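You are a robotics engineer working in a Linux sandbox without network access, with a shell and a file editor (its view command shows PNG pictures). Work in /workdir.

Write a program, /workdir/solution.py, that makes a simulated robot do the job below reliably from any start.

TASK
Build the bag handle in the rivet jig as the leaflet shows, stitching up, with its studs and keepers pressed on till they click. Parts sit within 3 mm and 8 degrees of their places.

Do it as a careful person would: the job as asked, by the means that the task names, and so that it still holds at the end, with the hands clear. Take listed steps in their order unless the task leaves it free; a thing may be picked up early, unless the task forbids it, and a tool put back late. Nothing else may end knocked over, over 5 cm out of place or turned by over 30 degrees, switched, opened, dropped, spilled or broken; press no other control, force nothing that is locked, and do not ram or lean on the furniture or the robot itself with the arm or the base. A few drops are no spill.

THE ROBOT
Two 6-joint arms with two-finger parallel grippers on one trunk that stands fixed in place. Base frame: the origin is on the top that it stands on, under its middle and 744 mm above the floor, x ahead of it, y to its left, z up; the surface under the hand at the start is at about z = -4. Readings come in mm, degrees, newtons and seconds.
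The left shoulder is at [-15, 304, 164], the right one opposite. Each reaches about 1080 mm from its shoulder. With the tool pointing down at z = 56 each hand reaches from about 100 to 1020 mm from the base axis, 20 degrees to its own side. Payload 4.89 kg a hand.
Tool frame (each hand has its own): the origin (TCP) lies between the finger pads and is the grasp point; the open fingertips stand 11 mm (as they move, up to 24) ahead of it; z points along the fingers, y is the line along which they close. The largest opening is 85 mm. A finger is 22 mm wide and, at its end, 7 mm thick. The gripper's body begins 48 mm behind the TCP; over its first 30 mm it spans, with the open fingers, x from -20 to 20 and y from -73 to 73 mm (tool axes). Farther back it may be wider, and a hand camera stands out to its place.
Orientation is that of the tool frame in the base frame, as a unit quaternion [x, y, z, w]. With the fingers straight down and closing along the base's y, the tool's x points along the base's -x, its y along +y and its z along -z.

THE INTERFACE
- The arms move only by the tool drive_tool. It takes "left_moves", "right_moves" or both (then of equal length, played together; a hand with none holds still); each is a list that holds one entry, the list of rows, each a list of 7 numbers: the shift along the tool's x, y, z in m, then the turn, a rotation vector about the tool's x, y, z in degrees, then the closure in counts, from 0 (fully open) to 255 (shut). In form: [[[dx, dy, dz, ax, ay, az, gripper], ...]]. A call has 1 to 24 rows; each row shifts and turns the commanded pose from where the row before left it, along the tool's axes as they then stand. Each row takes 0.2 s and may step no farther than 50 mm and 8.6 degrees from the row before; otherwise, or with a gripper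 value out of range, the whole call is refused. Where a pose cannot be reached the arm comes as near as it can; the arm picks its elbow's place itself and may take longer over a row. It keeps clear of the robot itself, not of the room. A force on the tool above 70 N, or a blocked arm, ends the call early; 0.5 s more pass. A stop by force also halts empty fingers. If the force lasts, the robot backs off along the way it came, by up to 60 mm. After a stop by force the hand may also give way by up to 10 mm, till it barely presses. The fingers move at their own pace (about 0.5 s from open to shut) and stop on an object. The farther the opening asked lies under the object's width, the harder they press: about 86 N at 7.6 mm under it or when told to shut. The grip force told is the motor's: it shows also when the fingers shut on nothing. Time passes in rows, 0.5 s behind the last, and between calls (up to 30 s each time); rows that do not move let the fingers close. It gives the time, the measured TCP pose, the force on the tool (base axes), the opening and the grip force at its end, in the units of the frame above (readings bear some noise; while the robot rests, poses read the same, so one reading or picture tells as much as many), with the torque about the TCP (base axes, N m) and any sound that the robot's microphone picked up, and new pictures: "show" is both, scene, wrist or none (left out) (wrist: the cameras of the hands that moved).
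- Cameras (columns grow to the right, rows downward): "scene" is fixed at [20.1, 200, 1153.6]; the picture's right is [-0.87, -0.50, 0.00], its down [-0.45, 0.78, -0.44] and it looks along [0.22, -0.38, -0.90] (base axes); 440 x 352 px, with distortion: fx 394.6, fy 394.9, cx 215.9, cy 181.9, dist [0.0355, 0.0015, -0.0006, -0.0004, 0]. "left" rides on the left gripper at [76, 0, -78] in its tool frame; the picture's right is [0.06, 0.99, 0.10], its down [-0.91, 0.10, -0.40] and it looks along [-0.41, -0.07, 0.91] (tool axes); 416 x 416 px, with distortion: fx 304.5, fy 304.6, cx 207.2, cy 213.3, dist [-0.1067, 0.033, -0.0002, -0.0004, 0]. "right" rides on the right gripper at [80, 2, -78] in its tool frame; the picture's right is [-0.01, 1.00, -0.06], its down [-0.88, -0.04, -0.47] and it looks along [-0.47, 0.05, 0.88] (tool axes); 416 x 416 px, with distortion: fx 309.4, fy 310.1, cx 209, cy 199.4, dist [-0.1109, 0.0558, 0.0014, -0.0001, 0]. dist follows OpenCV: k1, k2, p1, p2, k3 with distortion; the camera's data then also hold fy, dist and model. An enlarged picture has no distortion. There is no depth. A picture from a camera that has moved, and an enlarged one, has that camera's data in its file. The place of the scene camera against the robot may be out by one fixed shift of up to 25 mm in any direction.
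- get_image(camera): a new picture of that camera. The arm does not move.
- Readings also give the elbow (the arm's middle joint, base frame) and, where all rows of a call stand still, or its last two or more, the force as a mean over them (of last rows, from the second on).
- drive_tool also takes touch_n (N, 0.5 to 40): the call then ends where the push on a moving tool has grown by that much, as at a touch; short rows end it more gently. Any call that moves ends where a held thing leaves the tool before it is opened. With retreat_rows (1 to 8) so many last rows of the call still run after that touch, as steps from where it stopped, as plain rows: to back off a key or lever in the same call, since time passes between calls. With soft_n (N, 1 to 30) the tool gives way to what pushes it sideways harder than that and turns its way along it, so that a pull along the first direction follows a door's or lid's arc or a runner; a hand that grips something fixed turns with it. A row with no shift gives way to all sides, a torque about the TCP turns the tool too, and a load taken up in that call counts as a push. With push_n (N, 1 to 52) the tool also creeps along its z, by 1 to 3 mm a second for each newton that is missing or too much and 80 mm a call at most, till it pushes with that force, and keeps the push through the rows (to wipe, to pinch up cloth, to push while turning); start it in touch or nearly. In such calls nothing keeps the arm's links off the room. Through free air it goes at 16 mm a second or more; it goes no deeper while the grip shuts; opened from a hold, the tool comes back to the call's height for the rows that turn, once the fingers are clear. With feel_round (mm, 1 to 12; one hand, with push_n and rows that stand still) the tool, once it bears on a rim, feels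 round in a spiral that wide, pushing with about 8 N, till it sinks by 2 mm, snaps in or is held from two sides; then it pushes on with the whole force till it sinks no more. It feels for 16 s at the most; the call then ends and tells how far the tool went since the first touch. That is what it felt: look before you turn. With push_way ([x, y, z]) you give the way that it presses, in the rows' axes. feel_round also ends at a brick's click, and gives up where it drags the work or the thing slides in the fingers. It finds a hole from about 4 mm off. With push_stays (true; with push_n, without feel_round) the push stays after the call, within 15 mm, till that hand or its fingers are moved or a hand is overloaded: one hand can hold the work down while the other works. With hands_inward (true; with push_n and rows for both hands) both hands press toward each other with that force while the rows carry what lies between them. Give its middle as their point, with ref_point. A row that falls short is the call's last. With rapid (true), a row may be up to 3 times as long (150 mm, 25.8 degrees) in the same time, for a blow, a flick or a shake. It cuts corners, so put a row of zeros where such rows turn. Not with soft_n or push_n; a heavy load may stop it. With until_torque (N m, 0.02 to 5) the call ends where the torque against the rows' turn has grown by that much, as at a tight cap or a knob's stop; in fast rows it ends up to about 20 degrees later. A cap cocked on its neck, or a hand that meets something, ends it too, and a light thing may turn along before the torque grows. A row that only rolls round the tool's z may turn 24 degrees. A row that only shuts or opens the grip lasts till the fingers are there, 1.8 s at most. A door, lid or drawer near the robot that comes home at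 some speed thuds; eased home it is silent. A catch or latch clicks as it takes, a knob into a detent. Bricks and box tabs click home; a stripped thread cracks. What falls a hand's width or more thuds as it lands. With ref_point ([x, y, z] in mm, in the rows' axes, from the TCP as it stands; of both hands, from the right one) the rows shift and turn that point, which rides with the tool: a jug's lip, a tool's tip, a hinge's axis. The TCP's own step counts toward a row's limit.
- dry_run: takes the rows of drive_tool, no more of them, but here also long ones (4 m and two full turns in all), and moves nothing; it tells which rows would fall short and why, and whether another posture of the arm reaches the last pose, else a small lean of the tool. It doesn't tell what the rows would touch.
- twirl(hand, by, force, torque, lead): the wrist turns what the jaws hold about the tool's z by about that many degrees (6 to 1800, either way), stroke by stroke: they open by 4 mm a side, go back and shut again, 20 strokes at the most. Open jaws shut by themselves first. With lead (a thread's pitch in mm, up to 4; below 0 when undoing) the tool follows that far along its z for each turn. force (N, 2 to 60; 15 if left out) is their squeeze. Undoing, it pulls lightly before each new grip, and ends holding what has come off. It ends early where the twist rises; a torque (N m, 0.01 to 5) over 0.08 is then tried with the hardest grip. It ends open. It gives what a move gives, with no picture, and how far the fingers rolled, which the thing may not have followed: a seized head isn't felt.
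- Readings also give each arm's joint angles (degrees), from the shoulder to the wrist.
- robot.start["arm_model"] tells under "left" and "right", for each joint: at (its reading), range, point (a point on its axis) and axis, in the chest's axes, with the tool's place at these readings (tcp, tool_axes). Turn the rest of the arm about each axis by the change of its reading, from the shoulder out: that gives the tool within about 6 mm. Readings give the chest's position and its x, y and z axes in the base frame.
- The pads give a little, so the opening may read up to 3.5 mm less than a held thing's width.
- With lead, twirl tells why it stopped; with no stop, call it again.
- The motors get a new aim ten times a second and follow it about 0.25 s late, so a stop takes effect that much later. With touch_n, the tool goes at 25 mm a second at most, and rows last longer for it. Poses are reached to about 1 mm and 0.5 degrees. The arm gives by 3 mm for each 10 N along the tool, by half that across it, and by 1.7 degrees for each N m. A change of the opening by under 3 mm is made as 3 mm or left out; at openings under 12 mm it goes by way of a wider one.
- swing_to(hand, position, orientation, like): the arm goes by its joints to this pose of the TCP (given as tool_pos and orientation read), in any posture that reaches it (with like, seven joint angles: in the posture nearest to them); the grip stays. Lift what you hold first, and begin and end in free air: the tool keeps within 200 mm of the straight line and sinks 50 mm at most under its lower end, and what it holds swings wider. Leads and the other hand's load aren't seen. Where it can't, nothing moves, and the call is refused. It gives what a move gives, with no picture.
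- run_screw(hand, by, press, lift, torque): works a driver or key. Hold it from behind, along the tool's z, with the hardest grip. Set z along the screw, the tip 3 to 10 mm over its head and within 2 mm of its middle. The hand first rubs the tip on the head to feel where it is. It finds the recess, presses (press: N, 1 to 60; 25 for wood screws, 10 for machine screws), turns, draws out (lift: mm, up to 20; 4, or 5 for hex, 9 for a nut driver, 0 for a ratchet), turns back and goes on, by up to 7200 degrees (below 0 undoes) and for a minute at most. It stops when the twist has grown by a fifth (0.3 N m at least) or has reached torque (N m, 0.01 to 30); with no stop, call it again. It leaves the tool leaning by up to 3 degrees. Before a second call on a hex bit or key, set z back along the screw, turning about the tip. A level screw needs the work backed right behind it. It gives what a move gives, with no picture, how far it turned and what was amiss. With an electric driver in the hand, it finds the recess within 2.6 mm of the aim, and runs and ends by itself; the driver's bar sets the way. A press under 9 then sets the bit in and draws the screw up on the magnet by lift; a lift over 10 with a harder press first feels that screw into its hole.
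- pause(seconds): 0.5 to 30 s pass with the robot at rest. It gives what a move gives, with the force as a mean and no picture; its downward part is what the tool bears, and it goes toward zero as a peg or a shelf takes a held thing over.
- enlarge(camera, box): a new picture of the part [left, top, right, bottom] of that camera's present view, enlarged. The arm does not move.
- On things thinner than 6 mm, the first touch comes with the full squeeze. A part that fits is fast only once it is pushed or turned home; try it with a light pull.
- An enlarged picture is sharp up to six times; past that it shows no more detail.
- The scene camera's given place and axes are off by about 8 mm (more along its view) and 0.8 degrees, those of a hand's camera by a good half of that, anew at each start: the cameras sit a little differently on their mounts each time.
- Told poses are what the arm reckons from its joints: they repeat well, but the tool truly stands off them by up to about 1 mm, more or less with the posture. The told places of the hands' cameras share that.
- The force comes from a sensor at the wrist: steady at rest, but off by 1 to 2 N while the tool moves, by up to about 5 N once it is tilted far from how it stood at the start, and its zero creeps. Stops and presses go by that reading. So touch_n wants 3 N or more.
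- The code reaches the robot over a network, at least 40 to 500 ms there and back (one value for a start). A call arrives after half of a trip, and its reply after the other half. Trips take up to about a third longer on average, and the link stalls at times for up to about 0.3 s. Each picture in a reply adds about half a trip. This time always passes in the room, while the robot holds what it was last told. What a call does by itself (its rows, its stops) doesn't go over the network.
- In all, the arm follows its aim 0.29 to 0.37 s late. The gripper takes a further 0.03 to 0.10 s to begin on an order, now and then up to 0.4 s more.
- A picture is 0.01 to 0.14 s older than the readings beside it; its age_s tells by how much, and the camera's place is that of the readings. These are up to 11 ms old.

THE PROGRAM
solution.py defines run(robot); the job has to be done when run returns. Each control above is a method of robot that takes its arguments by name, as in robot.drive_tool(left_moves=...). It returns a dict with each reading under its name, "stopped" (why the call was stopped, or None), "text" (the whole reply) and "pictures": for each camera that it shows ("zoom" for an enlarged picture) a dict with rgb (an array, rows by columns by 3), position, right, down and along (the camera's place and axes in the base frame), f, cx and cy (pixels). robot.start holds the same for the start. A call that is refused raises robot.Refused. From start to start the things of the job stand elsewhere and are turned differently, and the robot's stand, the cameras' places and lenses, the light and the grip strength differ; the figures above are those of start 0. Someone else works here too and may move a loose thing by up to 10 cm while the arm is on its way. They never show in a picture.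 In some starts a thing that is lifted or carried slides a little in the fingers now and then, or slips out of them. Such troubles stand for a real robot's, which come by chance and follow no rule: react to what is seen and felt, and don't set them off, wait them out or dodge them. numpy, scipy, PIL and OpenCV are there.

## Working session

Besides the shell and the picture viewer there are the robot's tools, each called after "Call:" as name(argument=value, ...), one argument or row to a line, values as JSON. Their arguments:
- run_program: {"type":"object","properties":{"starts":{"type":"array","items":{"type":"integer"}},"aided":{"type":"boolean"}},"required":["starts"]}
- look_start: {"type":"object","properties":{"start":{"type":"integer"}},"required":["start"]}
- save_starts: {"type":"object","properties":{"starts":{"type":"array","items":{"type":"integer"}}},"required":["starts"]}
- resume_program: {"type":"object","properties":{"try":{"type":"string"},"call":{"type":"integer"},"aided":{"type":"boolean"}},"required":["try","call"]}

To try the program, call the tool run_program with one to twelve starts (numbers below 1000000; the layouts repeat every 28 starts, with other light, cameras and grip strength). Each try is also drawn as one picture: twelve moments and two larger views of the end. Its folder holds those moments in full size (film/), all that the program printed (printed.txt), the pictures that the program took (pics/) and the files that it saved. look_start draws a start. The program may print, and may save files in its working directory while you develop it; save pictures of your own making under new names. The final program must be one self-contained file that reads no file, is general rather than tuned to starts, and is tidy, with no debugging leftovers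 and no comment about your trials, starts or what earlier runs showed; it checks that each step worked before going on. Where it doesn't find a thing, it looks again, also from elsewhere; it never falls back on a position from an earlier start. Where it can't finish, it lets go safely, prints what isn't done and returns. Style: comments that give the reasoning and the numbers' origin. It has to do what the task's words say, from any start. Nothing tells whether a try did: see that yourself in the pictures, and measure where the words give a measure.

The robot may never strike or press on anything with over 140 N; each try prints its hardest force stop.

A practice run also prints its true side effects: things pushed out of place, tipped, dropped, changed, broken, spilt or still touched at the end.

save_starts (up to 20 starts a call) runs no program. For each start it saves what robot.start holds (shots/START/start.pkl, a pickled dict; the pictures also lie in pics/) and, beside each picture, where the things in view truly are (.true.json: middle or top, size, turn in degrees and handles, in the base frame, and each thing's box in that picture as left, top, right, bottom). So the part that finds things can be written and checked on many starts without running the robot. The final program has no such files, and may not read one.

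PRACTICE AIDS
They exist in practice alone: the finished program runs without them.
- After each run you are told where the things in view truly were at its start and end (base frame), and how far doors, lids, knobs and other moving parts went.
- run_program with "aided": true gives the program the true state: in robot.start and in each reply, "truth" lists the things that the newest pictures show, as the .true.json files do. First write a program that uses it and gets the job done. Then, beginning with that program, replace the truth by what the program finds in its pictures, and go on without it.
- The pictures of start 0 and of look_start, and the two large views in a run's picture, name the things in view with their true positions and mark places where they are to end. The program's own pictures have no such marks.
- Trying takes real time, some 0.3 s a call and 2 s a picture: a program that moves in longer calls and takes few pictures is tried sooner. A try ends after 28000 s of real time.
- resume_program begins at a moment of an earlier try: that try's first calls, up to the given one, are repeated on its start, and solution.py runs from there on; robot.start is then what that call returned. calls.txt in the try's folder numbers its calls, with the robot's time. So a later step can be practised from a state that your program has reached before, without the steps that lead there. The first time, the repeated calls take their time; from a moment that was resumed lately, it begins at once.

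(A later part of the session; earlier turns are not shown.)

```bash
cd /workdir && ls && ls src dev runs | head -150 && wc -l src/* && cat dev/mk.sh
```

```text
__pycache__
dev
out
pics
runs
shots
solution.py
src
src_v1
src_v2
start0
dev:
cmd.py
col1.py
common.py
dims.py
dims2.py
dryan.py
ed.py
fake.py
gate.py
h0.py
h1.py
h2.py
in1.py
in2.py
in3.py
leaf0.py
leaf1.py
lib0.py
main_cal.py
main_d.py
main_hover.py
main_k.py
main_k2.py
main_k3.py
main_t.py
main_x1.py
main_x2.py
main_x3.py
main_y.py
main_z.py
map.py
mis.sh
mk.sh
mont.py
n.sh
raw.py
reach.py
show.py
sit1.py
sit2.py
sit3.py
st1.py
st2.py
stats.py
studs.py
studs2.py
studs3.py
studs4.py
sv0.py
sv1.py
sv2.py
t1.py
t2.py
tabv.py
tile.py
tilted.py
tr.py
walls.py
walls2.py

runs:
002_start1
004_start0
006_start0
007_start0
008_start26
008_start6
009_start100
009_start101
009_start102
009_start103
009_start104
009_start105
009_start106
009_start107
009_start108
009_start109
009_start110
009_start111
010_start0
010_start2
010_start7
011_start0
012_start18
012_start2
012_start7
013_start26
014_start11
014_start26
014_start7
015_start0
016_start9
017_start15
018_start1
019_start0
019_start2
019_start3
019_start4
019_start5
019_start6
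019_start7
019_start8
020_start4
020_start8
021_start10
021_start11
021_start12
021_start13
021_start16
021_start2
021_start26
021_start27
021_start3
021_start5
021_start6
021_start7
022_start2
023_start12
024_start12
025_start12
026_start11
026_start12
026_start26
026_start27
026_start6
026_start7
027_start11
028_start11
029_start10
029_start11
029_start2
030_start11
031_start11
032_start11
033_start0
033_start1
033_start14
033_start15
033_start17
033_start18
033_start19
033_start20
033_start21
033_start22
033_start23
033_start9
034_start14
034_start22
034_start23
    69 src/10_head.py
    29 src/15_debug.py
    85 src/20_kin.py
   124 src/30_pic.py
    86 src/40_leaflet.py
   151 src/42_jig.py
   134 src/44_parts.py
   105 src/46_spot.py
   148 src/48_fit.py
   303 src/50_hand.py
   165 src/60_cell.py
   217 src/70_find.py
   368 src/80_take.py
   221 src/90_build.py
  2205 total
#!/bin/bash
# mk.sh main.py : build solution.py from the parts plus a main
cd /workdir; cat src/*.py $1 > solution.py; python3 -m py_compile solution.py
```

```bash
cd /workdir && cat src/10_head.py src/15_debug.py src/20_kin.py src/30_pic.py src/40_leaflet.py
```

```text
import collections
import functools
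import itertools
import math

import cv2
import numpy as np
from scipy import linalg, ndimage, optimize
from scipy.spatial import ConvexHull
from scipy.spatial.distance import cdist
from scipy.spatial.transform import Rotation

UP = np.array([0.0, 0.0, 1.0])
Blob = collections.namedtuple("Blob", "middle length width yaw area whole")


class Failed(Exception):
    """A step that could not be done; the text says which."""


class Mishap(Exception):
    """Something went wrong with a part (given as last known), so its step has to begin again."""

    def __init__(self, part, what):
        super().__init__(f"the {part.kind.title} {what}")
        self.part = part


def turn(axis, degrees):
    return cv2.Rodrigues(np.eye(3)["xyz".index(axis)] * math.radians(degrees))[0]


def aim(yaw, tilt=0.0, roll=0.0):
    """Tool orientation: camera facing `yaw`, fingers down, then swung forward and sideways."""
    return turn("z", yaw) @ turn("x", roll) @ turn("y", -tilt) @ np.diag([-1.0, 1.0, -1.0])


def heading(degrees):
    return np.array([math.cos(math.radians(degrees)), math.sin(math.radians(degrees)), 0.0])


def bearing(vector):
    return math.degrees(math.atan2(vector[1], vector[0]))


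def wrap(degrees, period=360.0):
    return (degrees + period / 2) % period - period / 2


def at_height(point, z):
    return np.array([point[0], point[1], z], float)


def apart(a, b):
    """Distance seen from above."""
    return float(np.hypot(a[0] - b[0], a[1] - b[1]))


def angle_between(a, b):
    return np.degrees(Rotation.from_matrix(a.T @ b).magnitude())


def descend(cost, start, steps):
    """Downhill simplex from `start`, its first strides being `steps`."""
    simplex = np.vstack([start, start + np.diag(steps)])
    return optimize.minimize(cost, start, method="Nelder-Mead", options=dict(
        initial_simplex=simplex, xatol=0.01 * min(np.abs(steps)), fatol=np.inf, maxfev=500))


import pickle, time
np.set_printoptions(precision=2, suppress=True, linewidth=200)
LOG = []
RINGS = []
TRUTH = [None]
QUIET = False
NOTES = []
def note(*a):
    line = ' '.join(str(round(float(x), 2) if isinstance(x, (float, np.floating)) else x) for x in a)
    NOTES.append(line)
    if not QUIET: print(line)


def keep(tag, picture, **more):
    right, down, along = picture.told_axes.T
    data = dict(rgb=picture.rgb, position=picture.told_place, right=right, down=down, along=along, f=picture.focal[0], fy=picture.focal[1], cx=picture.middle[0] + .5, cy=picture.middle[1] + .5, dist=picture.dist)
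    hand = picture.hand
    LOG.append(dict(tag=tag, hand=hand.name, data=data, p=picture.tool_p, R=picture.tool_R, opening=picture.opening, error=hand.camera_error.copy(), grey=hand.grey, jig=None if hand.jig is None else hand.jig.numbers, other=(hand.other.p, hand.other.R), t=hand.reply["t"], truth=TRUTH[-1], **more))
    return picture


TRACE = []
def odd(hand, rows, options):
    TRACE.append(dict(t=hand.reply["t"], hand=hand.name, rows=rows, options=options, p=hand.p, R=hand.R, force=hand.force, opening=hand.opening, stopped=hand.reply["stopped"], held=hand.held and hand.held.name, grip=hand.reply[hand.name + "_grip_force"]))
    lines = [l for l in hand.reply["text"].split("\n") if not l.startswith(("t:", "left_", "right_", "chest ", "left joints", "right joints", "head pan", "stops so far", "hardest press"))]
    lines = [l.replace("the force on the tool changed by as much as was asked", "touch").split("; the commanded")[0] for l in lines]
    if lines: note("   >>", round(hand.reply["t"], 1), " | ".join(lines)[:260])


# ---------------------------------------------------------------------------------------------
# Kinematics and clearance
# ---------------------------------------------------------------------------------------------
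# Link lengths as robot.start["arm_model"] gives them. The right arm mirrors the left one in y.
ARM_FOOT = np.array([60.0, 420.0, 0.0])
SHOULDER_Z, UPPER_ARM, FOREARM = 164.0, 425.0, 392.0
SHOULDER_SIDE, FOREARM_SIDE, WRIST_SIDE = 138.0, 7.0, 134.0
WRIST_LINK, TOOL_LENGTH = 100.0, 242.0


@functools.lru_cache
def shares(counts):
    return linalg.block_diag(*(np.linspace((1, 0), (0, 1), count) for count in counts))


def rods(*specs):
    """Rods (one end, other end, radius, count) as rows of balls, each (x, y, z, radius)."""
    ends = np.array([(*end, spec[2]) for spec in specs for end in spec[:2]], float)
    return shares(tuple(spec[3] for spec in specs)) @ ends


def gap(balls, others):
    return (cdist(balls[:, :3], others[:, :3]) - balls[:, 3:] - others[:, 3]).min()


def flat_gap(balls, others):
    """The gap as seen from above."""
    return gap(balls * (1, 1, 0, 1), others * (1, 1, 0, 1))


# The camera mast between the arms: foot, bracket and pole, measured in hand-camera pictures.
MAST = rods(((0, 0, 20), (0, 0, 50), 45, 2), ((40, 0, 100), (-80, 0, 100), 25, 5),
            ((-10, 0, 100), (-150, 0, 850), 22, 25))


class Posture:
    """An arm's elbow-up posture: swing, reach and height of its wrist, and the wrist's angles.

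    Paths are straight lines in these six numbers, so they never wind a joint past its end.
    """

    def __init__(self, sign, numbers):
        self.numbers = np.asarray(numbers, float)
        swing, reach, height, pitch, bend, roll = map(float, numbers)
        out, side = heading(swing), heading(swing - 90)
        wrist = ARM_FOOT + reach * out + WRIST_SIDE * side + height * UP
        axes = aim(swing, pitch) @ turn("x", 90 - bend)
        link = -axes[:, 0]
        mirror = np.array([1.0, sign, 1.0, 1.0])
        self.R = axes @ turn("z", -roll) * np.outer(mirror[:3], mirror[:3])
        self.p = wrist * mirror[:3] + TOOL_LENGTH * self.R[:, 2]

        hub, knuckle = ARM_FOOT + SHOULDER_Z * UP, wrist - WRIST_LINK * link
        ahead, above = (knuckle - hub) @ out, knuckle[2] - SHOULDER_Z
        span = math.hypot(ahead, above)
        # 8 mm short of the stretched arm, and some degrees inside the joints' ranges.
        self.valid = (150 < span < UPPER_ARM + FOREARM - 8 and ahead > 20 and reach > 80
                      and abs(swing) < 165 and abs(roll) < 167 and 25 < bend < 155)
        lean = math.atan2(ahead, above) - math.acos(
            min((UPPER_ARM ** 2 + span ** 2 - FOREARM ** 2) / (2 * UPPER_ARM * span), 1.0))
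        elbow = hub + UPPER_ARM * (out * math.sin(lean) + UP * math.cos(lean))
        cuff = knuckle - (WRIST_SIDE - FOREARM_SIDE) * side
        self.inner = mirror * rods(
            (ARM_FOOT, ARM_FOOT + 20 * UP, 75, 2), (hub - 100 * UP, hub + 20 * UP, 60, 5),
            (hub + 38 * side, hub + 158 * side, 60, 5),
            (hub + SHOULDER_SIDE * side, elbow + SHOULDER_SIDE * side, 50, 14))
        self.middle = mirror * rods((elbow + 27 * side, elbow + 147 * side, 55, 4),
                                    (elbow + FOREARM_SIDE * side, cuff, 38, 12))
        self.outer = mirror * rods((cuff - 28 * side, knuckle, 40, 5),
                                   (knuckle - 10 * link, wrist + 10 * link, 40, 4))

    @classmethod
    def of(cls, sign, p, R):
        mirror = np.array([1.0, sign, 1.0])
        wrist = (p - TOOL_LENGTH * R[:, 2]) * mirror - ARM_FOOT
        x, z = R[:, 0] * mirror, R[:, 2] * mirror
        reach = np.sqrt(max(wrist[:2] @ wrist[:2] - WRIST_SIDE ** 2, 0))
        swing = bearing(wrist) + bearing((reach, WRIST_SIDE))
        out, side = heading(swing), heading(swing - 90)
        pitch = np.arctan2(z @ out, -z[2])
        link = out * np.cos(pitch) + UP * np.sin(pitch)
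        roll = np.arctan2(x @ np.cross(z, link), -x @ link)
        return cls(sign, [swing, reach, wrist[2], *np.degrees([pitch, np.arccos(z @ side), roll])])


# ---------------------------------------------------------------------------------------------
# Pictures
# ---------------------------------------------------------------------------------------------
def fingertip(opening):
    """How far the fingertips stand ahead of the TCP: they swing on 57 mm links, 11 to 24 mm."""
    return 23.9 - 57.0 + np.sqrt(57.0 ** 2 - (opening / 2 - 6.3) ** 2)


def corners(*ranges):
    return np.array(list(itertools.product(*ranges)), float)


class Picture:
    """A hand camera's picture. Its pose follows the hand's present camera calibration."""

    def __init__(self, hand, data):
        self.hand, self.rgb = hand, data["rgb"]
        self.told_place = np.array(data["position"], float)
        self.told_axes = np.c_[data["right"], data["down"], data["along"]]
        self.focal = np.array([data["f"], data.get("fy", data["f"])])
        self.middle = np.array([data["cx"], data["cy"]]) - 0.5  # told from the picture's corner
        self.dist = np.array(data.get("dist", np.zeros(5)), float)
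        self.tool_p, self.tool_R, self.opening = hand.p, hand.R, hand.opening

    def pose(self, error=None):
        """The camera's place and axes, given its mounting error (shift in mm, turn in degrees)."""
        error = self.hand.camera_error if error is None else error
        return (self.told_place + self.told_axes @ error[:3],
                self.told_axes @ cv2.Rodrigues(np.radians(error[3:]))[0])

    def project(self, points, error=None):
        place, axes = self.pose(error)
        seen = (np.asarray(points) - place) @ axes
        flat = seen[..., :2] / np.maximum(seen[..., 2:], 1.0)
        x, y = flat[..., 0], flat[..., 1]
        k1, k2, p1, p2, _ = self.dist
        r2 = np.minimum(x * x + y * y, 2.0)  # the lens model only holds inside the picture
        radial = 1 + k1 * r2 + k2 * r2 * r2
        bent = np.stack([x * radial + 2 * p1 * x * y + p2 * (r2 + 2 * x * x),
                         y * radial + 2 * p2 * x * y + p1 * (r2 + 2 * y * y)], -1)
        return bent * self.focal + self.middle

    def rays(self, pixels):
        bent = (np.reshape(pixels, (-1, 1, 2)) - self.middle) / self.focal
        flat = cv2.undistortPoints(bent, np.eye(3), self.dist)[:, 0]
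        return np.c_[flat, np.ones(len(flat))] @ self.pose()[1].T

    def on_level(self, pixels, z):
        """Where the pixels' rays meet the level z."""
        place, rays = self.pose()[0], self.rays(pixels)
        return place + rays * (z - place[2]) / np.minimum(rays[:, 2:], -0.05)

    def sample(self, image, pixels):
        """The image at any array of pixels. (OpenCV takes them only in rows of limited length.)"""
        shape, depth = np.shape(pixels)[:-1], image.shape[2:]
        rows = np.resize(np.float32(pixels), (math.prod(shape) // 256 + 1, 256, 2))
        values = cv2.remap(image, rows, None, cv2.INTER_LINEAR, borderMode=cv2.BORDER_REPLICATE)
        return values.reshape(-1, *depth)[:math.prod(shape)].reshape(*shape, *depth)

    def shows(self, points, rim=3):
        pixels = self.project(points)
        return ((pixels > rim) & (pixels < np.array(self.rgb.shape[1::-1]) - 1 - rim)).all(-1)

    def colour(self, points):
        """The median colour of those points that are in view; black if there are none."""
        pixels = self.project(points)
        seen = self.shows(points) & (self.sample(np.float32(self.fingers()), pixels) == 0)
        return np.median(self.sample(colours(self.rgb), pixels[seen]), 0) if seen.any() else np.zeros(3)

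    def cover(self, bodies):
        """Mask of the pixels that convex bodies, each given by its corners, take up."""
        mask = np.zeros(self.rgb.shape[:2], np.uint8)
        for body in bodies:
            outline = cv2.convexHull(np.int32(np.round(self.project(body).clip(-9e3, 9e3) * 16)))
            cv2.fillConvexPoly(mask, outline, 1, shift=4)
        return mask > 0

    def fingers(self, spare=3.0):
        """Mask of the hand's own fingers and body, `spare` mm larger all round."""
        inner, tip = self.opening / 2 - spare, fingertip(self.opening)
        bodies = [corners((-30, 24 + spare), (-75, 75), (-60, spare - 48))]
        for side in (-1, 1):
            pad = corners((-11 - spare, 11 + spare), (inner, inner + 8 + 2 * spare), [tip + spare])
            root = corners((-11 - spare, 11 + spare), (inner, inner + 17 + 2 * spare), [tip - 38])
            links = np.vstack([corners((-20, 20 + spare), (inner + 2, inner + 34), [tip - 38]),
                               corners((-20, 20 + spare), (6, 76), [-58])])
            bodies += [np.vstack([pad, root]) * (1, side, 1), links * (1, side, 1)]
        return self.cover([body @ self.tool_R.T + self.tool_p for body in bodies])


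def colours(rgb, blur=0.8):
    """Log brightness, warmth (red over blue) and redness (red over green) of each pixel.

    Shade, grain and colour casts only add constants here, so the wood looks plain in the ratios.
    """
    red, green, blue = np.moveaxis(np.log(cv2.GaussianBlur(np.float32(rgb), (0, 0), blur) + 4), 2, 0)
    return np.dstack([(red + green + blue) / 3, red - blue, red - green])


class TopView:
    """A picture laid out on a level, rows along the bearing `yaw` and columns to its left."""

    def __init__(self, picture, middle, half, grain, yaw=0.0):
        self.picture, self.grain = picture, grain
        self.axes = np.array([heading(yaw), heading(yaw + 90)])
        reach = np.round(np.broadcast_to(half, 2) / grain).astype(int)
        self.origin = np.asarray(middle, float) - reach * grain @ self.axes
        self.points = self.place(np.moveaxis(np.indices(2 * reach + 1), 0, 2))
        self.pixels = picture.project(self.points)
        # Blur first where a cell spans several pixels, or the grain of the picture would stay.
        spacing = np.linalg.norm(self.pixels[tuple(reach)] - self.pixels[tuple(reach + 1)]) / 1.4
        self.colours = self.lay(colours(picture.rgb, float(np.clip(spacing / 2, 0.6, 3))))
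        self.seen = picture.shows(self.points) & (self.lay(np.float32(picture.fingers())) == 0)

    def place(self, cell):
        return self.origin + np.asarray(cell) * self.grain @ self.axes

    def distance(self, point):
        return np.hypot(self.points[..., 0] - point[0], self.points[..., 1] - point[1])

    def lay(self, image):
        return self.picture.sample(image, self.pixels)


# ---------------------------------------------------------------------------------------------
# The leaflet
# ---------------------------------------------------------------------------------------------
# Places on the sheet are in sheet widths, to the right of and up from the middle of its lower
# edge. Its nine drawings of the jig, each 0.25 long: middle, fall to the right, darkness.
DRAWINGS = [((-0.319, 0.544), 0.076, 1.0), ((0, 0.521), 0.08, 0.5), ((0.319, 0.511), 0.076, 0.5),
            ((-0.319, 0.295), 0.074, 0.5), ((0, 0.298), 0.076, 0.5), ((0.319, 0.305), 0.076, 0.5),
            ((-0.319, 0.096), 0.076, 0.5), ((0, 0.118), 0.076, 1.0), ((0.319, 0.108), 0.0, 1.0)]
# The long strip that hovers over the jig in step 3 and in step 5, from end to end.
STRIP_IN_STEP = {3: ((0.235, 0.585), (0.405, 0.533)), 5: ((-0.085, 0.373), (0.085, 0.322))}
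SHEET_HEIGHT, STAND_DEPTH = 0.73, 0.46
SHEET_LEAN = 60.0  # degrees from the table


def on_sheet(sheet, table, places):
    """Base-frame points of places on a sheet (x, y of its foot, bearing of its back, width)."""
    x, y, yaw, width = (np.asarray(sheet, float)[..., i, None] for i in range(4))
    right, up = np.transpose(places)
    back = up * np.cos(np.radians(SHEET_LEAN))
    cos, sin = np.cos(np.radians(yaw)), np.sin(np.radians(yaw))
    return np.stack([x + width * (back * cos + right * sin), y + width * (back * sin - right * cos),
                     table + width * up * np.sin(np.radians(SHEET_LEAN))], -1)


def darkness(picture, reach):
    """0 on the brightest surface within `reach` pixels, 1 where the picture is black."""
    grey = cv2.GaussianBlur(picture.rgb.astype(np.float32).mean(2), (0, 0), 0.8)
    return 1 - grey / (ndimage.grey_closing(grey, size=reach) + 1)


def match_sheet(picture, table, guesses):
    """The sheet, near the best of the guesses, whose drawings fit the picture, and how well."""
    places, expected = [], []
    for middle, fall, dark in DRAWINGS:
        left, right = np.add(middle, (-0.125, fall / 2)), np.add(middle, (0.125, -fall / 2))
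        for point in np.linspace(left, right, 4):
            places += [point, point - (0.01, 0.04)]
            expected += [dark, 0]
        places += [left - (0.035, 0), right + (0.035, 0)]
        expected += [0, 0]
    expected = np.array(expected)
    span = np.ptp(picture.project(on_sheet(np.mean(guesses, 0), table, places))[:, 0])
    ink = cv2.GaussianBlur(darkness(picture, int(span / 9)), (0, 0), span / 90)
    hidden = np.float32(picture.fingers())

    def correlation(sheets):
        points = on_sheet(np.atleast_2d(sheets), table, places)
        pixels = picture.project(points)
        seen = picture.shows(points) & (picture.sample(hidden, pixels) == 0)
        count = seen.sum(1, keepdims=True) + 1e-6
        a, b = ((v - (v * seen).sum(1, keepdims=True) / count) * seen
                for v in (picture.sample(ink, pixels), expected))
        return ((a * b).sum(1) / np.sqrt((a * a).sum(1) * (b * b).sum(1) + 0.5)
                * np.minimum(1, count[:, 0] / (0.6 * len(places))))

    starts = guesses[np.argsort(-correlation(guesses))[:4]]
    fits = [descend(lambda s: -correlation(s)[0], start, (6, 6, 2, 10)) for start in starts]
    best = min(fits, key=lambda fit: fit.fun)
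    return best.x, -best.fun


def read_order(picture, sheet, table):
    """The long strips from the bottom up, or None if steps 3 and 5 do not tell them apart."""
    span = np.ptp(picture.project(on_sheet(sheet, table, [(-0.5, 0.3), (0.5, 0.3)]))[:, 0])
    ink, hidden = darkness(picture, int(span / 9)), np.float32(picture.fingers())
    shade = {}
    for step, ends in STRIP_IN_STEP.items():
        # The drawn strip is thin: try lines a little above and below and keep the darkest.
        lines = np.array([on_sheet(sheet, table, np.linspace(*ends, 15) + (0, rise))
                          for rise in np.linspace(-0.012, 0.012, 13)])
        pixels = picture.project(lines)
        if not picture.shows(lines).all() or picture.sample(hidden, pixels).any():
            return None
        shade[step] = np.median(picture.sample(ink, pixels), axis=1).max()
    note("shade", shade)
    if abs(shade[3] - shade[5]) < 0.15:  # printed black reads about 0.75, beige about 0.35
        return None
    return ("black", "beige") if shade[3] > shade[5] else ("beige", "black")


def leaflet_corners(sheet, table):
    """The corners of the wedge that the sheet and its stand fill."""
    face = on_sheet(sheet, table, list(itertools.product((-0.5, 0.5), (0, SHEET_HEIGHT))))
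    return np.vstack([face, face[::2] + heading(sheet[2]) * sheet[3] * STAND_DEPTH])
```

```bash
cd /workdir && cat src/42_jig.py src/44_parts.py src/46_spot.py
```

```text
# ---------------------------------------------------------------------------------------------
# The jig, and calibrating a hand camera on it
# ---------------------------------------------------------------------------------------------
# Sizes of the kit, measured in calibrated close-ups. The whole kit comes a few percent larger or
# smaller; that one factor ("scale") is read off the spacing of the pockets.
PLATE = (396.0, 81.0)
PLATE_TOP, BAR_TOP = 8.0, 22.0  # above the table
POCKETS = np.array([-120.0, -55.0, 0.0, 55.0, 120.0])  # along the bar, from right to left
POCKET_RADIUS, POCKET_DEPTH = 7.0, 3.0
RIM_DEPTH = 0.8  # the rim that a pocket shows lies this far under the top that the fingers feel
GUIDES = corners((-132, -32, 32, 132), (-16, 16))  # pins, 8 by 6 mm, that flank the strips
SCREWS = corners((-186, 186), (-29, 29))


class Jig:
    """The jig as one hand sees it: middle pocket (on top of the bar), bearing of the bar, scale."""

    def __init__(self, numbers):
        self.numbers = np.array(numbers, float)
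        self.middle, self.yaw, self.scale = self.numbers[:3], numbers[3], numbers[4]
        self.table = self.middle[2] - BAR_TOP * self.scale

    def at(self, points):
        """Base-frame places of points given along, across and above the bar."""
        return self.middle + self.scale * np.asarray(points) @ turn("z", self.yaw).T

    def pockets(self):
        return self.at(corners(POCKETS, [0], [-RIM_DEPTH]))

    def covers(self, points, spare=0.0):
        offset = (points - self.middle) @ turn("z", self.yaw)[:, :2] / self.scale
        return (np.abs(offset) < np.array(PLATE) / 2 + spare).all(-1)

    def slabs(self):
        """The corners of the plate and of the bar."""
        x, y = np.array(PLATE) / 2
        return [self.at(corners((-x, x), (-y, y), (-BAR_TOP, PLATE_TOP - BAR_TOP))),
                self.at(corners((-170, 170), (-12.5, 12.5), (PLATE_TOP - BAR_TOP, 0)))]

    def fittings(self):
        """The corners of the guides and of the screws."""
        boxes = [corners((x - 4, x + 4), (y - 3, y + 3), (-14, 11)) for x, y in GUIDES]
        boxes += [corners((x - 5, x + 5), (y - 5, y + 5), [-13]) for x, y in SCREWS]
        return [self.at(box) for box in boxes]

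    def guides(self):
        """Small balls up the edges of the guides."""
        edges = np.vstack([corners((x - 2.5, x + 2.5), (y - 1.5, y + 1.5), (-10, -3, 4, 9.5))
                           for x, y in GUIDES])
        return np.c_[self.at(edges), np.full(len(edges), 1.5)]

    def balls(self):
        """Balls along the rim of the plate, the edges of the bar and the guides."""
        x, y = np.array(PLATE) / 2 - 3
        rim = self.at([(x, y, -17), (x, -y, -17), (-x, -y, -17), (-x, y, -17), (x, y, -17)])
        bar = [self.at([(-163, side, -7), (163, side, -7)]) for side in (-5, 5)]
        return np.vstack([rods(*((a, b, 3, 70) for a, b in zip(rim, rim[1:])),
                               *((a, b, 7, 50) for a, b in bar)), self.guides()])


def rectangles(view, mask, least_area):
    """For each blob of the mask: middle, length, width, bearing, area, and if it is seen whole."""
    labels, _ = ndimage.label(mask)
    unseen = ndimage.binary_dilation(~view.seen, iterations=2, border_value=1)
    found = []
    for number, window in enumerate(ndimage.find_objects(labels), 1):
        cells = np.argwhere(labels[window] == number) + [w.start for w in window]
        if len(cells) * view.grain ** 2 >= least_area:
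            middle, sides, angle = cv2.minAreaRect(np.int32(cells))
            yaw = bearing(view.axes[0]) + angle + (90 if sides[1] > sides[0] else 0)
            found.append(Blob(view.place(middle), (max(sides) + 1) * view.grain,
                              (min(sides) + 1) * view.grain, yaw, len(cells) * view.grain ** 2,
                              not unseen[tuple(cells.T)].any()))
    return found


def find_plate(view):
    """The blob of the jig's blue plate, whole or in part, or None."""
    warmth = view.colours[..., 1]
    blue, wood = np.percentile(warmth[view.seen], (1, 60))
    # Grey things (bar, floor, walls) lie about half way from wood to blue.
    mask = (warmth < wood - max(0.68 * (wood - blue), 0.4)) & view.seen
    mask = ndimage.binary_closing(mask, iterations=3) | mask
    blobs = [blob for blob in rectangles(view, mask, 4000) if 0.8 < blob.width / PLATE[1] < 1.25]
    return max(blobs, key=lambda blob: blob.area, default=None)


def find_ring(picture, middle, radius, reach, signed=True):
    """The middle of a round rim within `reach` of where it is expected, or None.

    A pocket is shaded inside all round (`signed`); a hole may show anything that lies under it.
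    """
    grain = radius / 30
    view = TopView(picture, middle, reach + 1.4 * radius, grain)
    layers = cv2.GaussianBlur(view.colours, (0, 0), 1.2)[..., :1 if signed else 3]
    angles = np.linspace(0, 2 * np.pi, 48, endpoint=False)
    spokes = np.c_[np.cos(angles), np.sin(angles)]

    def steps(centres, radii):
        """Outward change of colour along each spoke, between the given radii."""
        cells = (centres[:, None, None] + spokes[:, None] * radii[:, None])[..., ::-1]
        change = np.diff(picture.sample(layers, cells), axis=2)
        seen = picture.sample(np.float32(view.seen), cells).min(2) > 0.99
        return (change[..., 0] if signed else np.linalg.norm(change, axis=3)) * seen[..., None]

    offsets = np.arange(-reach, reach, 2.5 * grain) / grain
    centres = np.array(list(itertools.product(offsets, offsets))) + len(layers) // 2
    coarse = steps(centres, np.array([25.0, 28.5, 32.0, 35.5])).max(2)
    centre, size = centres[np.sqrt(coarse.clip(0, 0.3)).mean(1).argmax()], 30.0
    for band in (6, 3):
        radii = size + np.arange(-band, band + 0.1, 0.25)
        edge = ndimage.gaussian_filter1d(steps(centre[None], radii)[0], 2, axis=1)
        found = radii[edge.argmax(1)] + 0.125
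        usable = edge.max(1) > 0
        if usable.sum() < 30:
            return None
        fit = optimize.least_squares(lambda c: (spokes @ c[:2] + c[2] - found)[usable],
                                     (0, 0, size), loss="cauchy", f_scale=0.5)
        centre, size = centre + fit.x[:2], fit.x[2]
    if (np.abs(fit.fun) < 1.2).sum() < 30 or not 25 < size < 35:
        return None
    RINGS.append(size * grain)
    return view.place(centre)


def find_pockets(picture, jig, reach):
    """Sightings (picture, pocket, pixel) of the pockets that the picture shows."""
    rims = [(index, find_ring(picture, middle, POCKET_RADIUS * jig.scale, reach))
            for index, middle in enumerate(jig.pockets()) if picture.shows(middle, 10)]
    return [(picture, index, picture.project(rim)) for index, rim in rims if rim is not None]


def adjust(sightings, rough):
    """The camera's mounting error and the jig that explain the sightings, and their misses (mm)."""
    # What is known beforehand: the mount to 5 mm and 0.5 degrees, the jig to about 10 mm.
    prior = np.r_[np.zeros(6), rough.numbers]
    doubt = np.array([5, 5, 5, 0.5, 0.5, 0.5, 15, 15, 6, 3, 0.04])

    def misses(x):
        pockets = Jig(x[6:]).pockets()
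        return np.array([(picture.project(pockets[index], x[:6]) - pixel) / picture.focal
                         * np.linalg.norm(pockets[index] - picture.told_place)
                         for picture, index, pixel in sightings])

    def weighed(x):
        return np.r_[misses(x).ravel() / 0.2, (x - prior) / doubt]  # a sighting is good to 0.2 mm

    x = optimize.least_squares(weighed, prior, x_scale=doubt, loss="soft_l1").x
    return x[:6], Jig(x[6:]), np.linalg.norm(misses(x), axis=1)


# ---------------------------------------------------------------------------------------------
# The parts
# ---------------------------------------------------------------------------------------------
def lathe(*profile):
    """Corners of a round body, from (radius, height) pairs."""
    return np.array([radius * heading(angle) + z * UP
                     for radius, z in profile for angle in range(0, 360, 10)])


def leather(title, start, end, holes, places, *other_grips):
    """A piece of the 25 mm wide leather, whose ends are rounded."""
    slab = np.vstack([lathe((5, 0), (5, LEATHER))[::3] + centre
                      for centre in corners((start + 5, end - 5), (-7.5, 7.5), [0])])
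    rims = [(lathe((HOLE_RADIUS, LEATHER)) + (x, 0, 0), 1) for x in holes]
    grips = [Grip(25, ALONG, (x, 0, 3), -2, abs(x) / 3) for x in places]
    return Kind(title, [slab], rims, {0: [*grips, *other_grips]}, len(holes))


def metal(width, yaws, height, z=0, bother=0, shown=0, final=True):
    """A grip, and the same with either edge of the pads, for where there is little room."""
    return [Grip(width, yaws, (0, 0, height), z, bother + 20 * (aside != shown), aside, 0, final)
            for aside in (shown, 7, -7)]


def toppled(width, height, yaws, other_width, other_yaws):
    """Grips that right a fallen part, and others that merely move it to where there is room."""
    righting = [Grip(width, yaws, (0, 0, height), 0, less, 0, RIGHTING[0] + less, False)
                for less in (0, 10, 20)]
    return (righting + metal(width, ALONG, height, bother=70, final=False)
            + metal(other_width, other_yaws, height, bother=95, final=False))


# A part's frame has its origin under its middle (a tab's: under its hole) and x along the handle.
# A grip meets `width` round `point` with the hand turned by one of `yaws` and leaning by `tilt`.
# The fingertips end `z` over the ground, and the point lies `shown` mm toward the camera in the
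# pads. `bother` ranks the grips; only in a `final` one can the part be fitted. The fingers come
# down `spare` mm wider than the part.
Grip = collections.namedtuple("Grip", "width yaws point z bother shown tilt final spare",
                              defaults=(0, 0, True, 11))
# A kind's convex pieces, the rims that show from above (1) or below (-1), and its grips for each
# way in which it can lie: a turn about its y axis in degrees, 0 being upright.
Kind = collections.namedtuple("Kind", "title bodies rims lies holes round", defaults=(0, False))
LEATHER, HOLE_RADIUS = 3.5, 3.7
# Brightness, warmth and redness of the leather against the jig's grey steel, and how far they may
# be off. The stitched strip is black on its stitched face only; its other face is bare flesh.
DYES = {"beige": ((0, 0.46, 0.15), (0.65, 0.17, 0.09)), "black": ((-1.15, 0, 0), (0.65, 0.14, 0.09)),
        "core": ((-0.85, 0.95, 0.85), (0.65, 0.5, 0.38)), "tab": ((-1, 0.8, 0.47), (0.65, 0.42, 0.22)),
        "flesh": ((-0.15, 0.25, 0.09), (0.6, 0.09, 0.06))}
RING = corners((30, 66), (-19, 19), (-3, 8))  # the box round a tab's ring and its loop
ALONG, ACROSS, ANY_YAW = (0, 180), (90, 270), range(0, 360, 20)
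RIGHTING = (-60, 40)  # the hand can lean this far before its plug or its camera nears the table
COCKED = 14  # the lean of a post that has one side up on its pocket's rim
STRIP_GRIPS = (0, 75, -75, 100, -100)  # clear of the rest's rails and of the jig's guides
DOME = [(7.5 * x, 6.2 + 6.3 * y) for x, y, _ in map(heading, range(0, 90, 12))]
KINDS = {
    # A fallen post rests on its flange and its tip; only the flange stands high enough to grip.
    "post": Kind("rivet post",
                 [lathe((6.4, 0), (6.5, 2.2)), lathe((2.9, 2.2), (2.9, 17.1), (1.5, 19.2))],
                 [(lathe((1.5, 19.2))[::2], 1)],
                 {0: metal(5.8, ANY_YAW, 10, z=4, shown=4),
                  COCKED: metal(5.8, ANY_YAW, 12, z=7, final=False),
                  104: toppled(13, 1, [0], 13, (35, 145, 215, 325))}, round=True),
    # A fallen stud comes to rest anywhere on its dome.
    "stud": Kind("dome stud", [lathe((7.5, 0), *DOME)],
                 [(lathe((4.1, 0)), -1), (lathe((7.5, 0)), -1)],
                 {0: metal(15, ANY_YAW, 5, z=0.7), 180: toppled(15, 3.5, ANY_YAW, 15, ANY_YAW),
                  **dict.fromkeys(range(90, 180, 15), toppled(15, 3.5, [0], 14, ANY_YAW))},
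                 round=True),
    # Held across, a keeper cannot be pushed home: the fingers would meet the handle first.
    "keeper": Kind("keeper", [np.vstack([corners((-5.8, 5.8), (-15.8, 15.8), (9, 11)),
                                         corners((-5.2, 5.2), (-15.2, 15.2), [11.6])]),
                              corners((-5.8, 5.8), (-15.8, -13.2), (0, 9)),
                              corners((-5.8, 5.8), (13.2, 15.8), (0, 9))], [],
                   {0: metal(32, ALONG, 8, z=3) + metal(12, ACROSS, 10, 6.5, 45, final=False),
                    90: toppled(32, 6, [0], 11.6, ACROSS),
                    180: toppled(32, 6, ALONG, 12, ACROSS)}),
    # A tab is held where the fingers pass the outer guides. If it has fallen alongside something,
    # it is first fetched lengthwise, with one finger in its ring.
    "tab": leather("ring tab", -22, 37.5, [0], [-8],
                   Grip(59.5, ACROSS, (7.75, 0, 3), -2, 60, final=False, spare=4.5)),
    "core": leather("core strip", -90, 90, POCKETS[1:4], STRIP_GRIPS[:3]),
    "beige": leather("beige strip", -145, 145, POCKETS, STRIP_GRIPS),
    "black": leather("stitched strip", -145, 145, POCKETS, STRIP_GRIPS),
}


class Part:
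    """A part at a pose, with the trust (0 to 1) that it is really there."""

    def __init__(self, name, p, R, scale, trust=1.0):
        self.name, self.p, self.R, self.scale, self.trust = name, p, R, scale, trust
        self.kind, self.yaw = KINDS[name], bearing(R[:, 1]) - 90
        self.slant = math.degrees(math.acos(np.clip(R[2, 2], -1, 1)))
        self.lie = min(self.kind.lies, key=lambda lie: abs(lie - self.slant))

    def at(self, points):
        return self.p + self.scale * np.asarray(points) @ self.R.T

    def moved(self, p, R=np.eye(3)):
        """The same part in the frame in which its present frame has the pose (p, R)."""
        return Part(self.name, p + R @ self.p, R @ self.R, self.scale, self.trust)

    def seen_from(self, p, R):
        return self.moved(-p @ R, R.T)

    def bounds(self):
        points = np.vstack(self.kind.bodies)
        return points.min(0), points.max(0)

    def middle(self):
        return self.at(np.mean(self.bounds(), 0))

    def foot(self):
        return self.at(np.vstack(self.kind.bodies))[:, 2].min()

    def turned(self, R):
        """The part with another orientation, its middle staying where it is."""
        turned = Part(self.name, self.p, R, self.scale, self.trust)
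        return turned.moved(self.middle() - turned.middle())

    def box(self, spare=0.0):
        low, high = self.bounds()
        return self.at(corners(*zip(low - (spare, spare, 0), high + (spare, spare, 0))))

    def balls(self):
        """Balls that fill it, in rows along its length."""
        low, high = self.bounds()
        radius = max(min(high - low) / 2, 5)
        spans = [np.linspace(-half, half, math.ceil(half / 7.5) + 1)
                 for half in ((high - low) / 2 - radius).clip(0)]
        centres = self.at((low + high) / 2 + corners(*spans))
        return np.c_[centres, np.full(len(centres), radius * self.scale)]


# ---------------------------------------------------------------------------------------------
# Spotting parts from afar
# ---------------------------------------------------------------------------------------------
def surroundings(view, window):
    """The median colour of the square of `window` mm round each cell."""
    size = int(window / view.grain) | 1
    offset = np.array([4.0, 0.0, 0.0])
    packed = np.uint8(((view.colours - offset) * 64 + 128.5).clip(0, 255))
    nearest = ndimage.distance_transform_edt(~view.seen, return_indices=True)[1]
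    return (cv2.medianBlur(packed[tuple(nearest)], size) - 128.0) / 64 + offset


def wood_colour(view):
    """The table's colour: it is the warmest of the large surfaces."""
    cells = view.colours[view.seen]
    return np.median(cells[np.abs(cells[:, 1] - np.percentile(cells[:, 1], 70)) < 0.08], 0)


def spot_metal(view, scale):
    """Posts, studs and keepers in a top view, each as (name, middle, bearing, trust)."""
    tints, camera = view.colours - wood_colour(view), view.picture.pose()[0]
    bright, warm, _ = np.moveaxis(view.colours - surroundings(view, 48), 2, 0)
    # Brass is warmer than wood and steel colder; either may glint. Knots are merely dark.
    contrast = np.hypot(warm / np.where(warm > 0, 0.2, 0.12), bright.clip(0) / 0.4)
    # Where a part merges with a plate's corner, its brass or its glint still tells.
    brass = (tints[..., 1] > 0.2) & (tints[..., 1] > tints[..., 2] + 0.1)
    glint = ndimage.binary_dilation(ndimage.white_tophat(tints[..., 0], 7) > 0.35, iterations=3)
    found = []
    for mask, weight in ((contrast > 1, 1.0), (brass, 0.9), (glint & ~brass, 0.5)):
        mask = ndimage.binary_fill_holes(ndimage.binary_closing(mask & view.seen))
        for blob in rectangles(view, mask, 40):
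            length, width = blob.length / scale, blob.width / scale
            if length > 48 or not 6 < width < 26:
                continue
            distance = view.distance(blob.middle)
            inside = mask & (distance < blob.length / 2)
            rim = view.seen & (np.abs(distance - blob.length / 2 - 7) < 3)
            if not inside.any() or not rim.any():
                continue
            lean = apart(camera, blob.middle) / camera[2]  # seen aslant, a part looks longer
            # A true part is of its size and colour, stands out well and lies on plain ground.
            plainly = (weight * min(1, contrast[inside].max() / 2.2) * (1 if blob.whole else 0.6)
                       * np.exp(-min(tints[rim, 1].std() / 0.2, 0.8) ** 2))
            cold = tints[inside, 1].mean() < -0.03
            solid = length > 26 and blob.area / scale ** 2 > 270 + 180 * lean
            for name, size, looks in (
                    ("stud", (14 + 4 * lean, 14), 1 if cold else 0.3),
                    ("post", (14 + 10 * lean, 14), 0.3 if cold or solid else 1),
                    ("keeper", (34 + 6 * lean, 14 + 6 * lean), 1 - 0.4 * cold if solid else 0.4)):
                sized = np.exp(-((length - size[0]) / 11) ** 2 - ((width - size[1]) / 8) ** 2)
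                found.append((name, blob.middle, blob.yaw + 90, plainly * sized * looks))
    return found


def find_bars(view, shade, length, width, count):
    """The best places of a bar that stands out in `shade`, each as (middle, bearing, trust)."""
    if (shade[view.seen] > 0.6).sum() * view.grain ** 2 < 0.3 * length * width:
        return []
    size = int(np.hypot(*shade.shape))
    shade = np.float32(np.where(view.seen, shade.clip(0, 2), np.nan))
    inner, flank = (int(round(share * width / view.grain)) for share in (0.28, 0.72))
    cells, beyond = int(length / view.grain) | 1, int(20 / view.grain)
    # A ridge all along the bar, and none just beyond its ends.
    kernel = np.r_[np.full(beyond, -0.25 / beyond), np.full(cells, 1 / cells),
                   np.full(beyond, -0.25 / beyond)]
    yaws, scores = np.arange(0, 180, 900 / length), []
    for yaw in yaws:
        warp = cv2.getRotationMatrix2D((shade.shape[1] / 2, shade.shape[0] / 2), -yaw, 1)
        warp[:, 2] += (size - np.array(shade.shape[::-1])) / 2
        turned = cv2.warpAffine(shade, warp, (size, size), borderValue=np.nan)
        ridge = (np.minimum(np.roll(turned, inner, 1), np.roll(turned, -inner, 1))
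                 - np.maximum(np.roll(turned, flank, 1), np.roll(turned, -flank, 1)))
        score = ndimage.correlate1d(np.nan_to_num(ridge.clip(0, 1), nan=0.1), kernel, axis=0)
        scores.append(cv2.warpAffine(score, warp, shade.shape[::-1], flags=cv2.WARP_INVERSE_MAP))
    best, found = np.max(scores, 0), []
    for _ in range(count):
        cell = np.unravel_index(best.argmax(), best.shape)
        found.append((view.place(cell), yaws[np.argmax([s[cell] for s in scores])], best[cell]))
        best = best * (view.distance(view.place(cell)) > 35)
    return found


def spot_leather(view, scale):
    """Strips and tabs in a top view, each as (name, middle, bearing, trust)."""
    bright = (view.colours - surroundings(view, 200))[..., 0]
    _, warm, red = np.moveaxis(view.colours - wood_colour(view), 2, 0)
    # Each shade is about 1 or more on its leather, and 0 on wood.
    flesh = (view.picture.hand.grey + DYES["flesh"][0] - wood_colour(view))[1:]
    fleshy = 1.2 - np.hypot(warm - flesh[0], red - flesh[1]) / np.hypot(*flesh)
    looks = [("beige", (bright + 2 * (warm + 0.18).clip(None, 0)) / 0.2, 290, 1),
             ("black", -(warm + 0.4 * bright) / 0.25, 290, 1), ("black", fleshy, 290, 1),
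             ("core", red / 0.3, 180, 1), ("tab", red / 0.16, 56, 2)]
    found = []
    for name, shade, length, count in looks:
        for middle, yaw, trust in find_bars(view, shade, length * scale, 25 * scale, count):
            if name == "tab":  # its brass ring, yellower than all else, marks the outer end
                ends = [view.distance(middle + way * scale * heading(yaw)) < 22 for way in (44, -44)]
                yellow = [(warm - red > 0.12)[view.seen & end].sum() for end in ends]
                trust *= np.clip(np.ptp(yellow) * view.grain ** 2 / 150, 0.3, 1)
                yaw += 180 * np.argmax(yellow)
                middle = middle - 7 * scale * heading(yaw)
            found.append((name, middle, yaw, trust))
    return found
```

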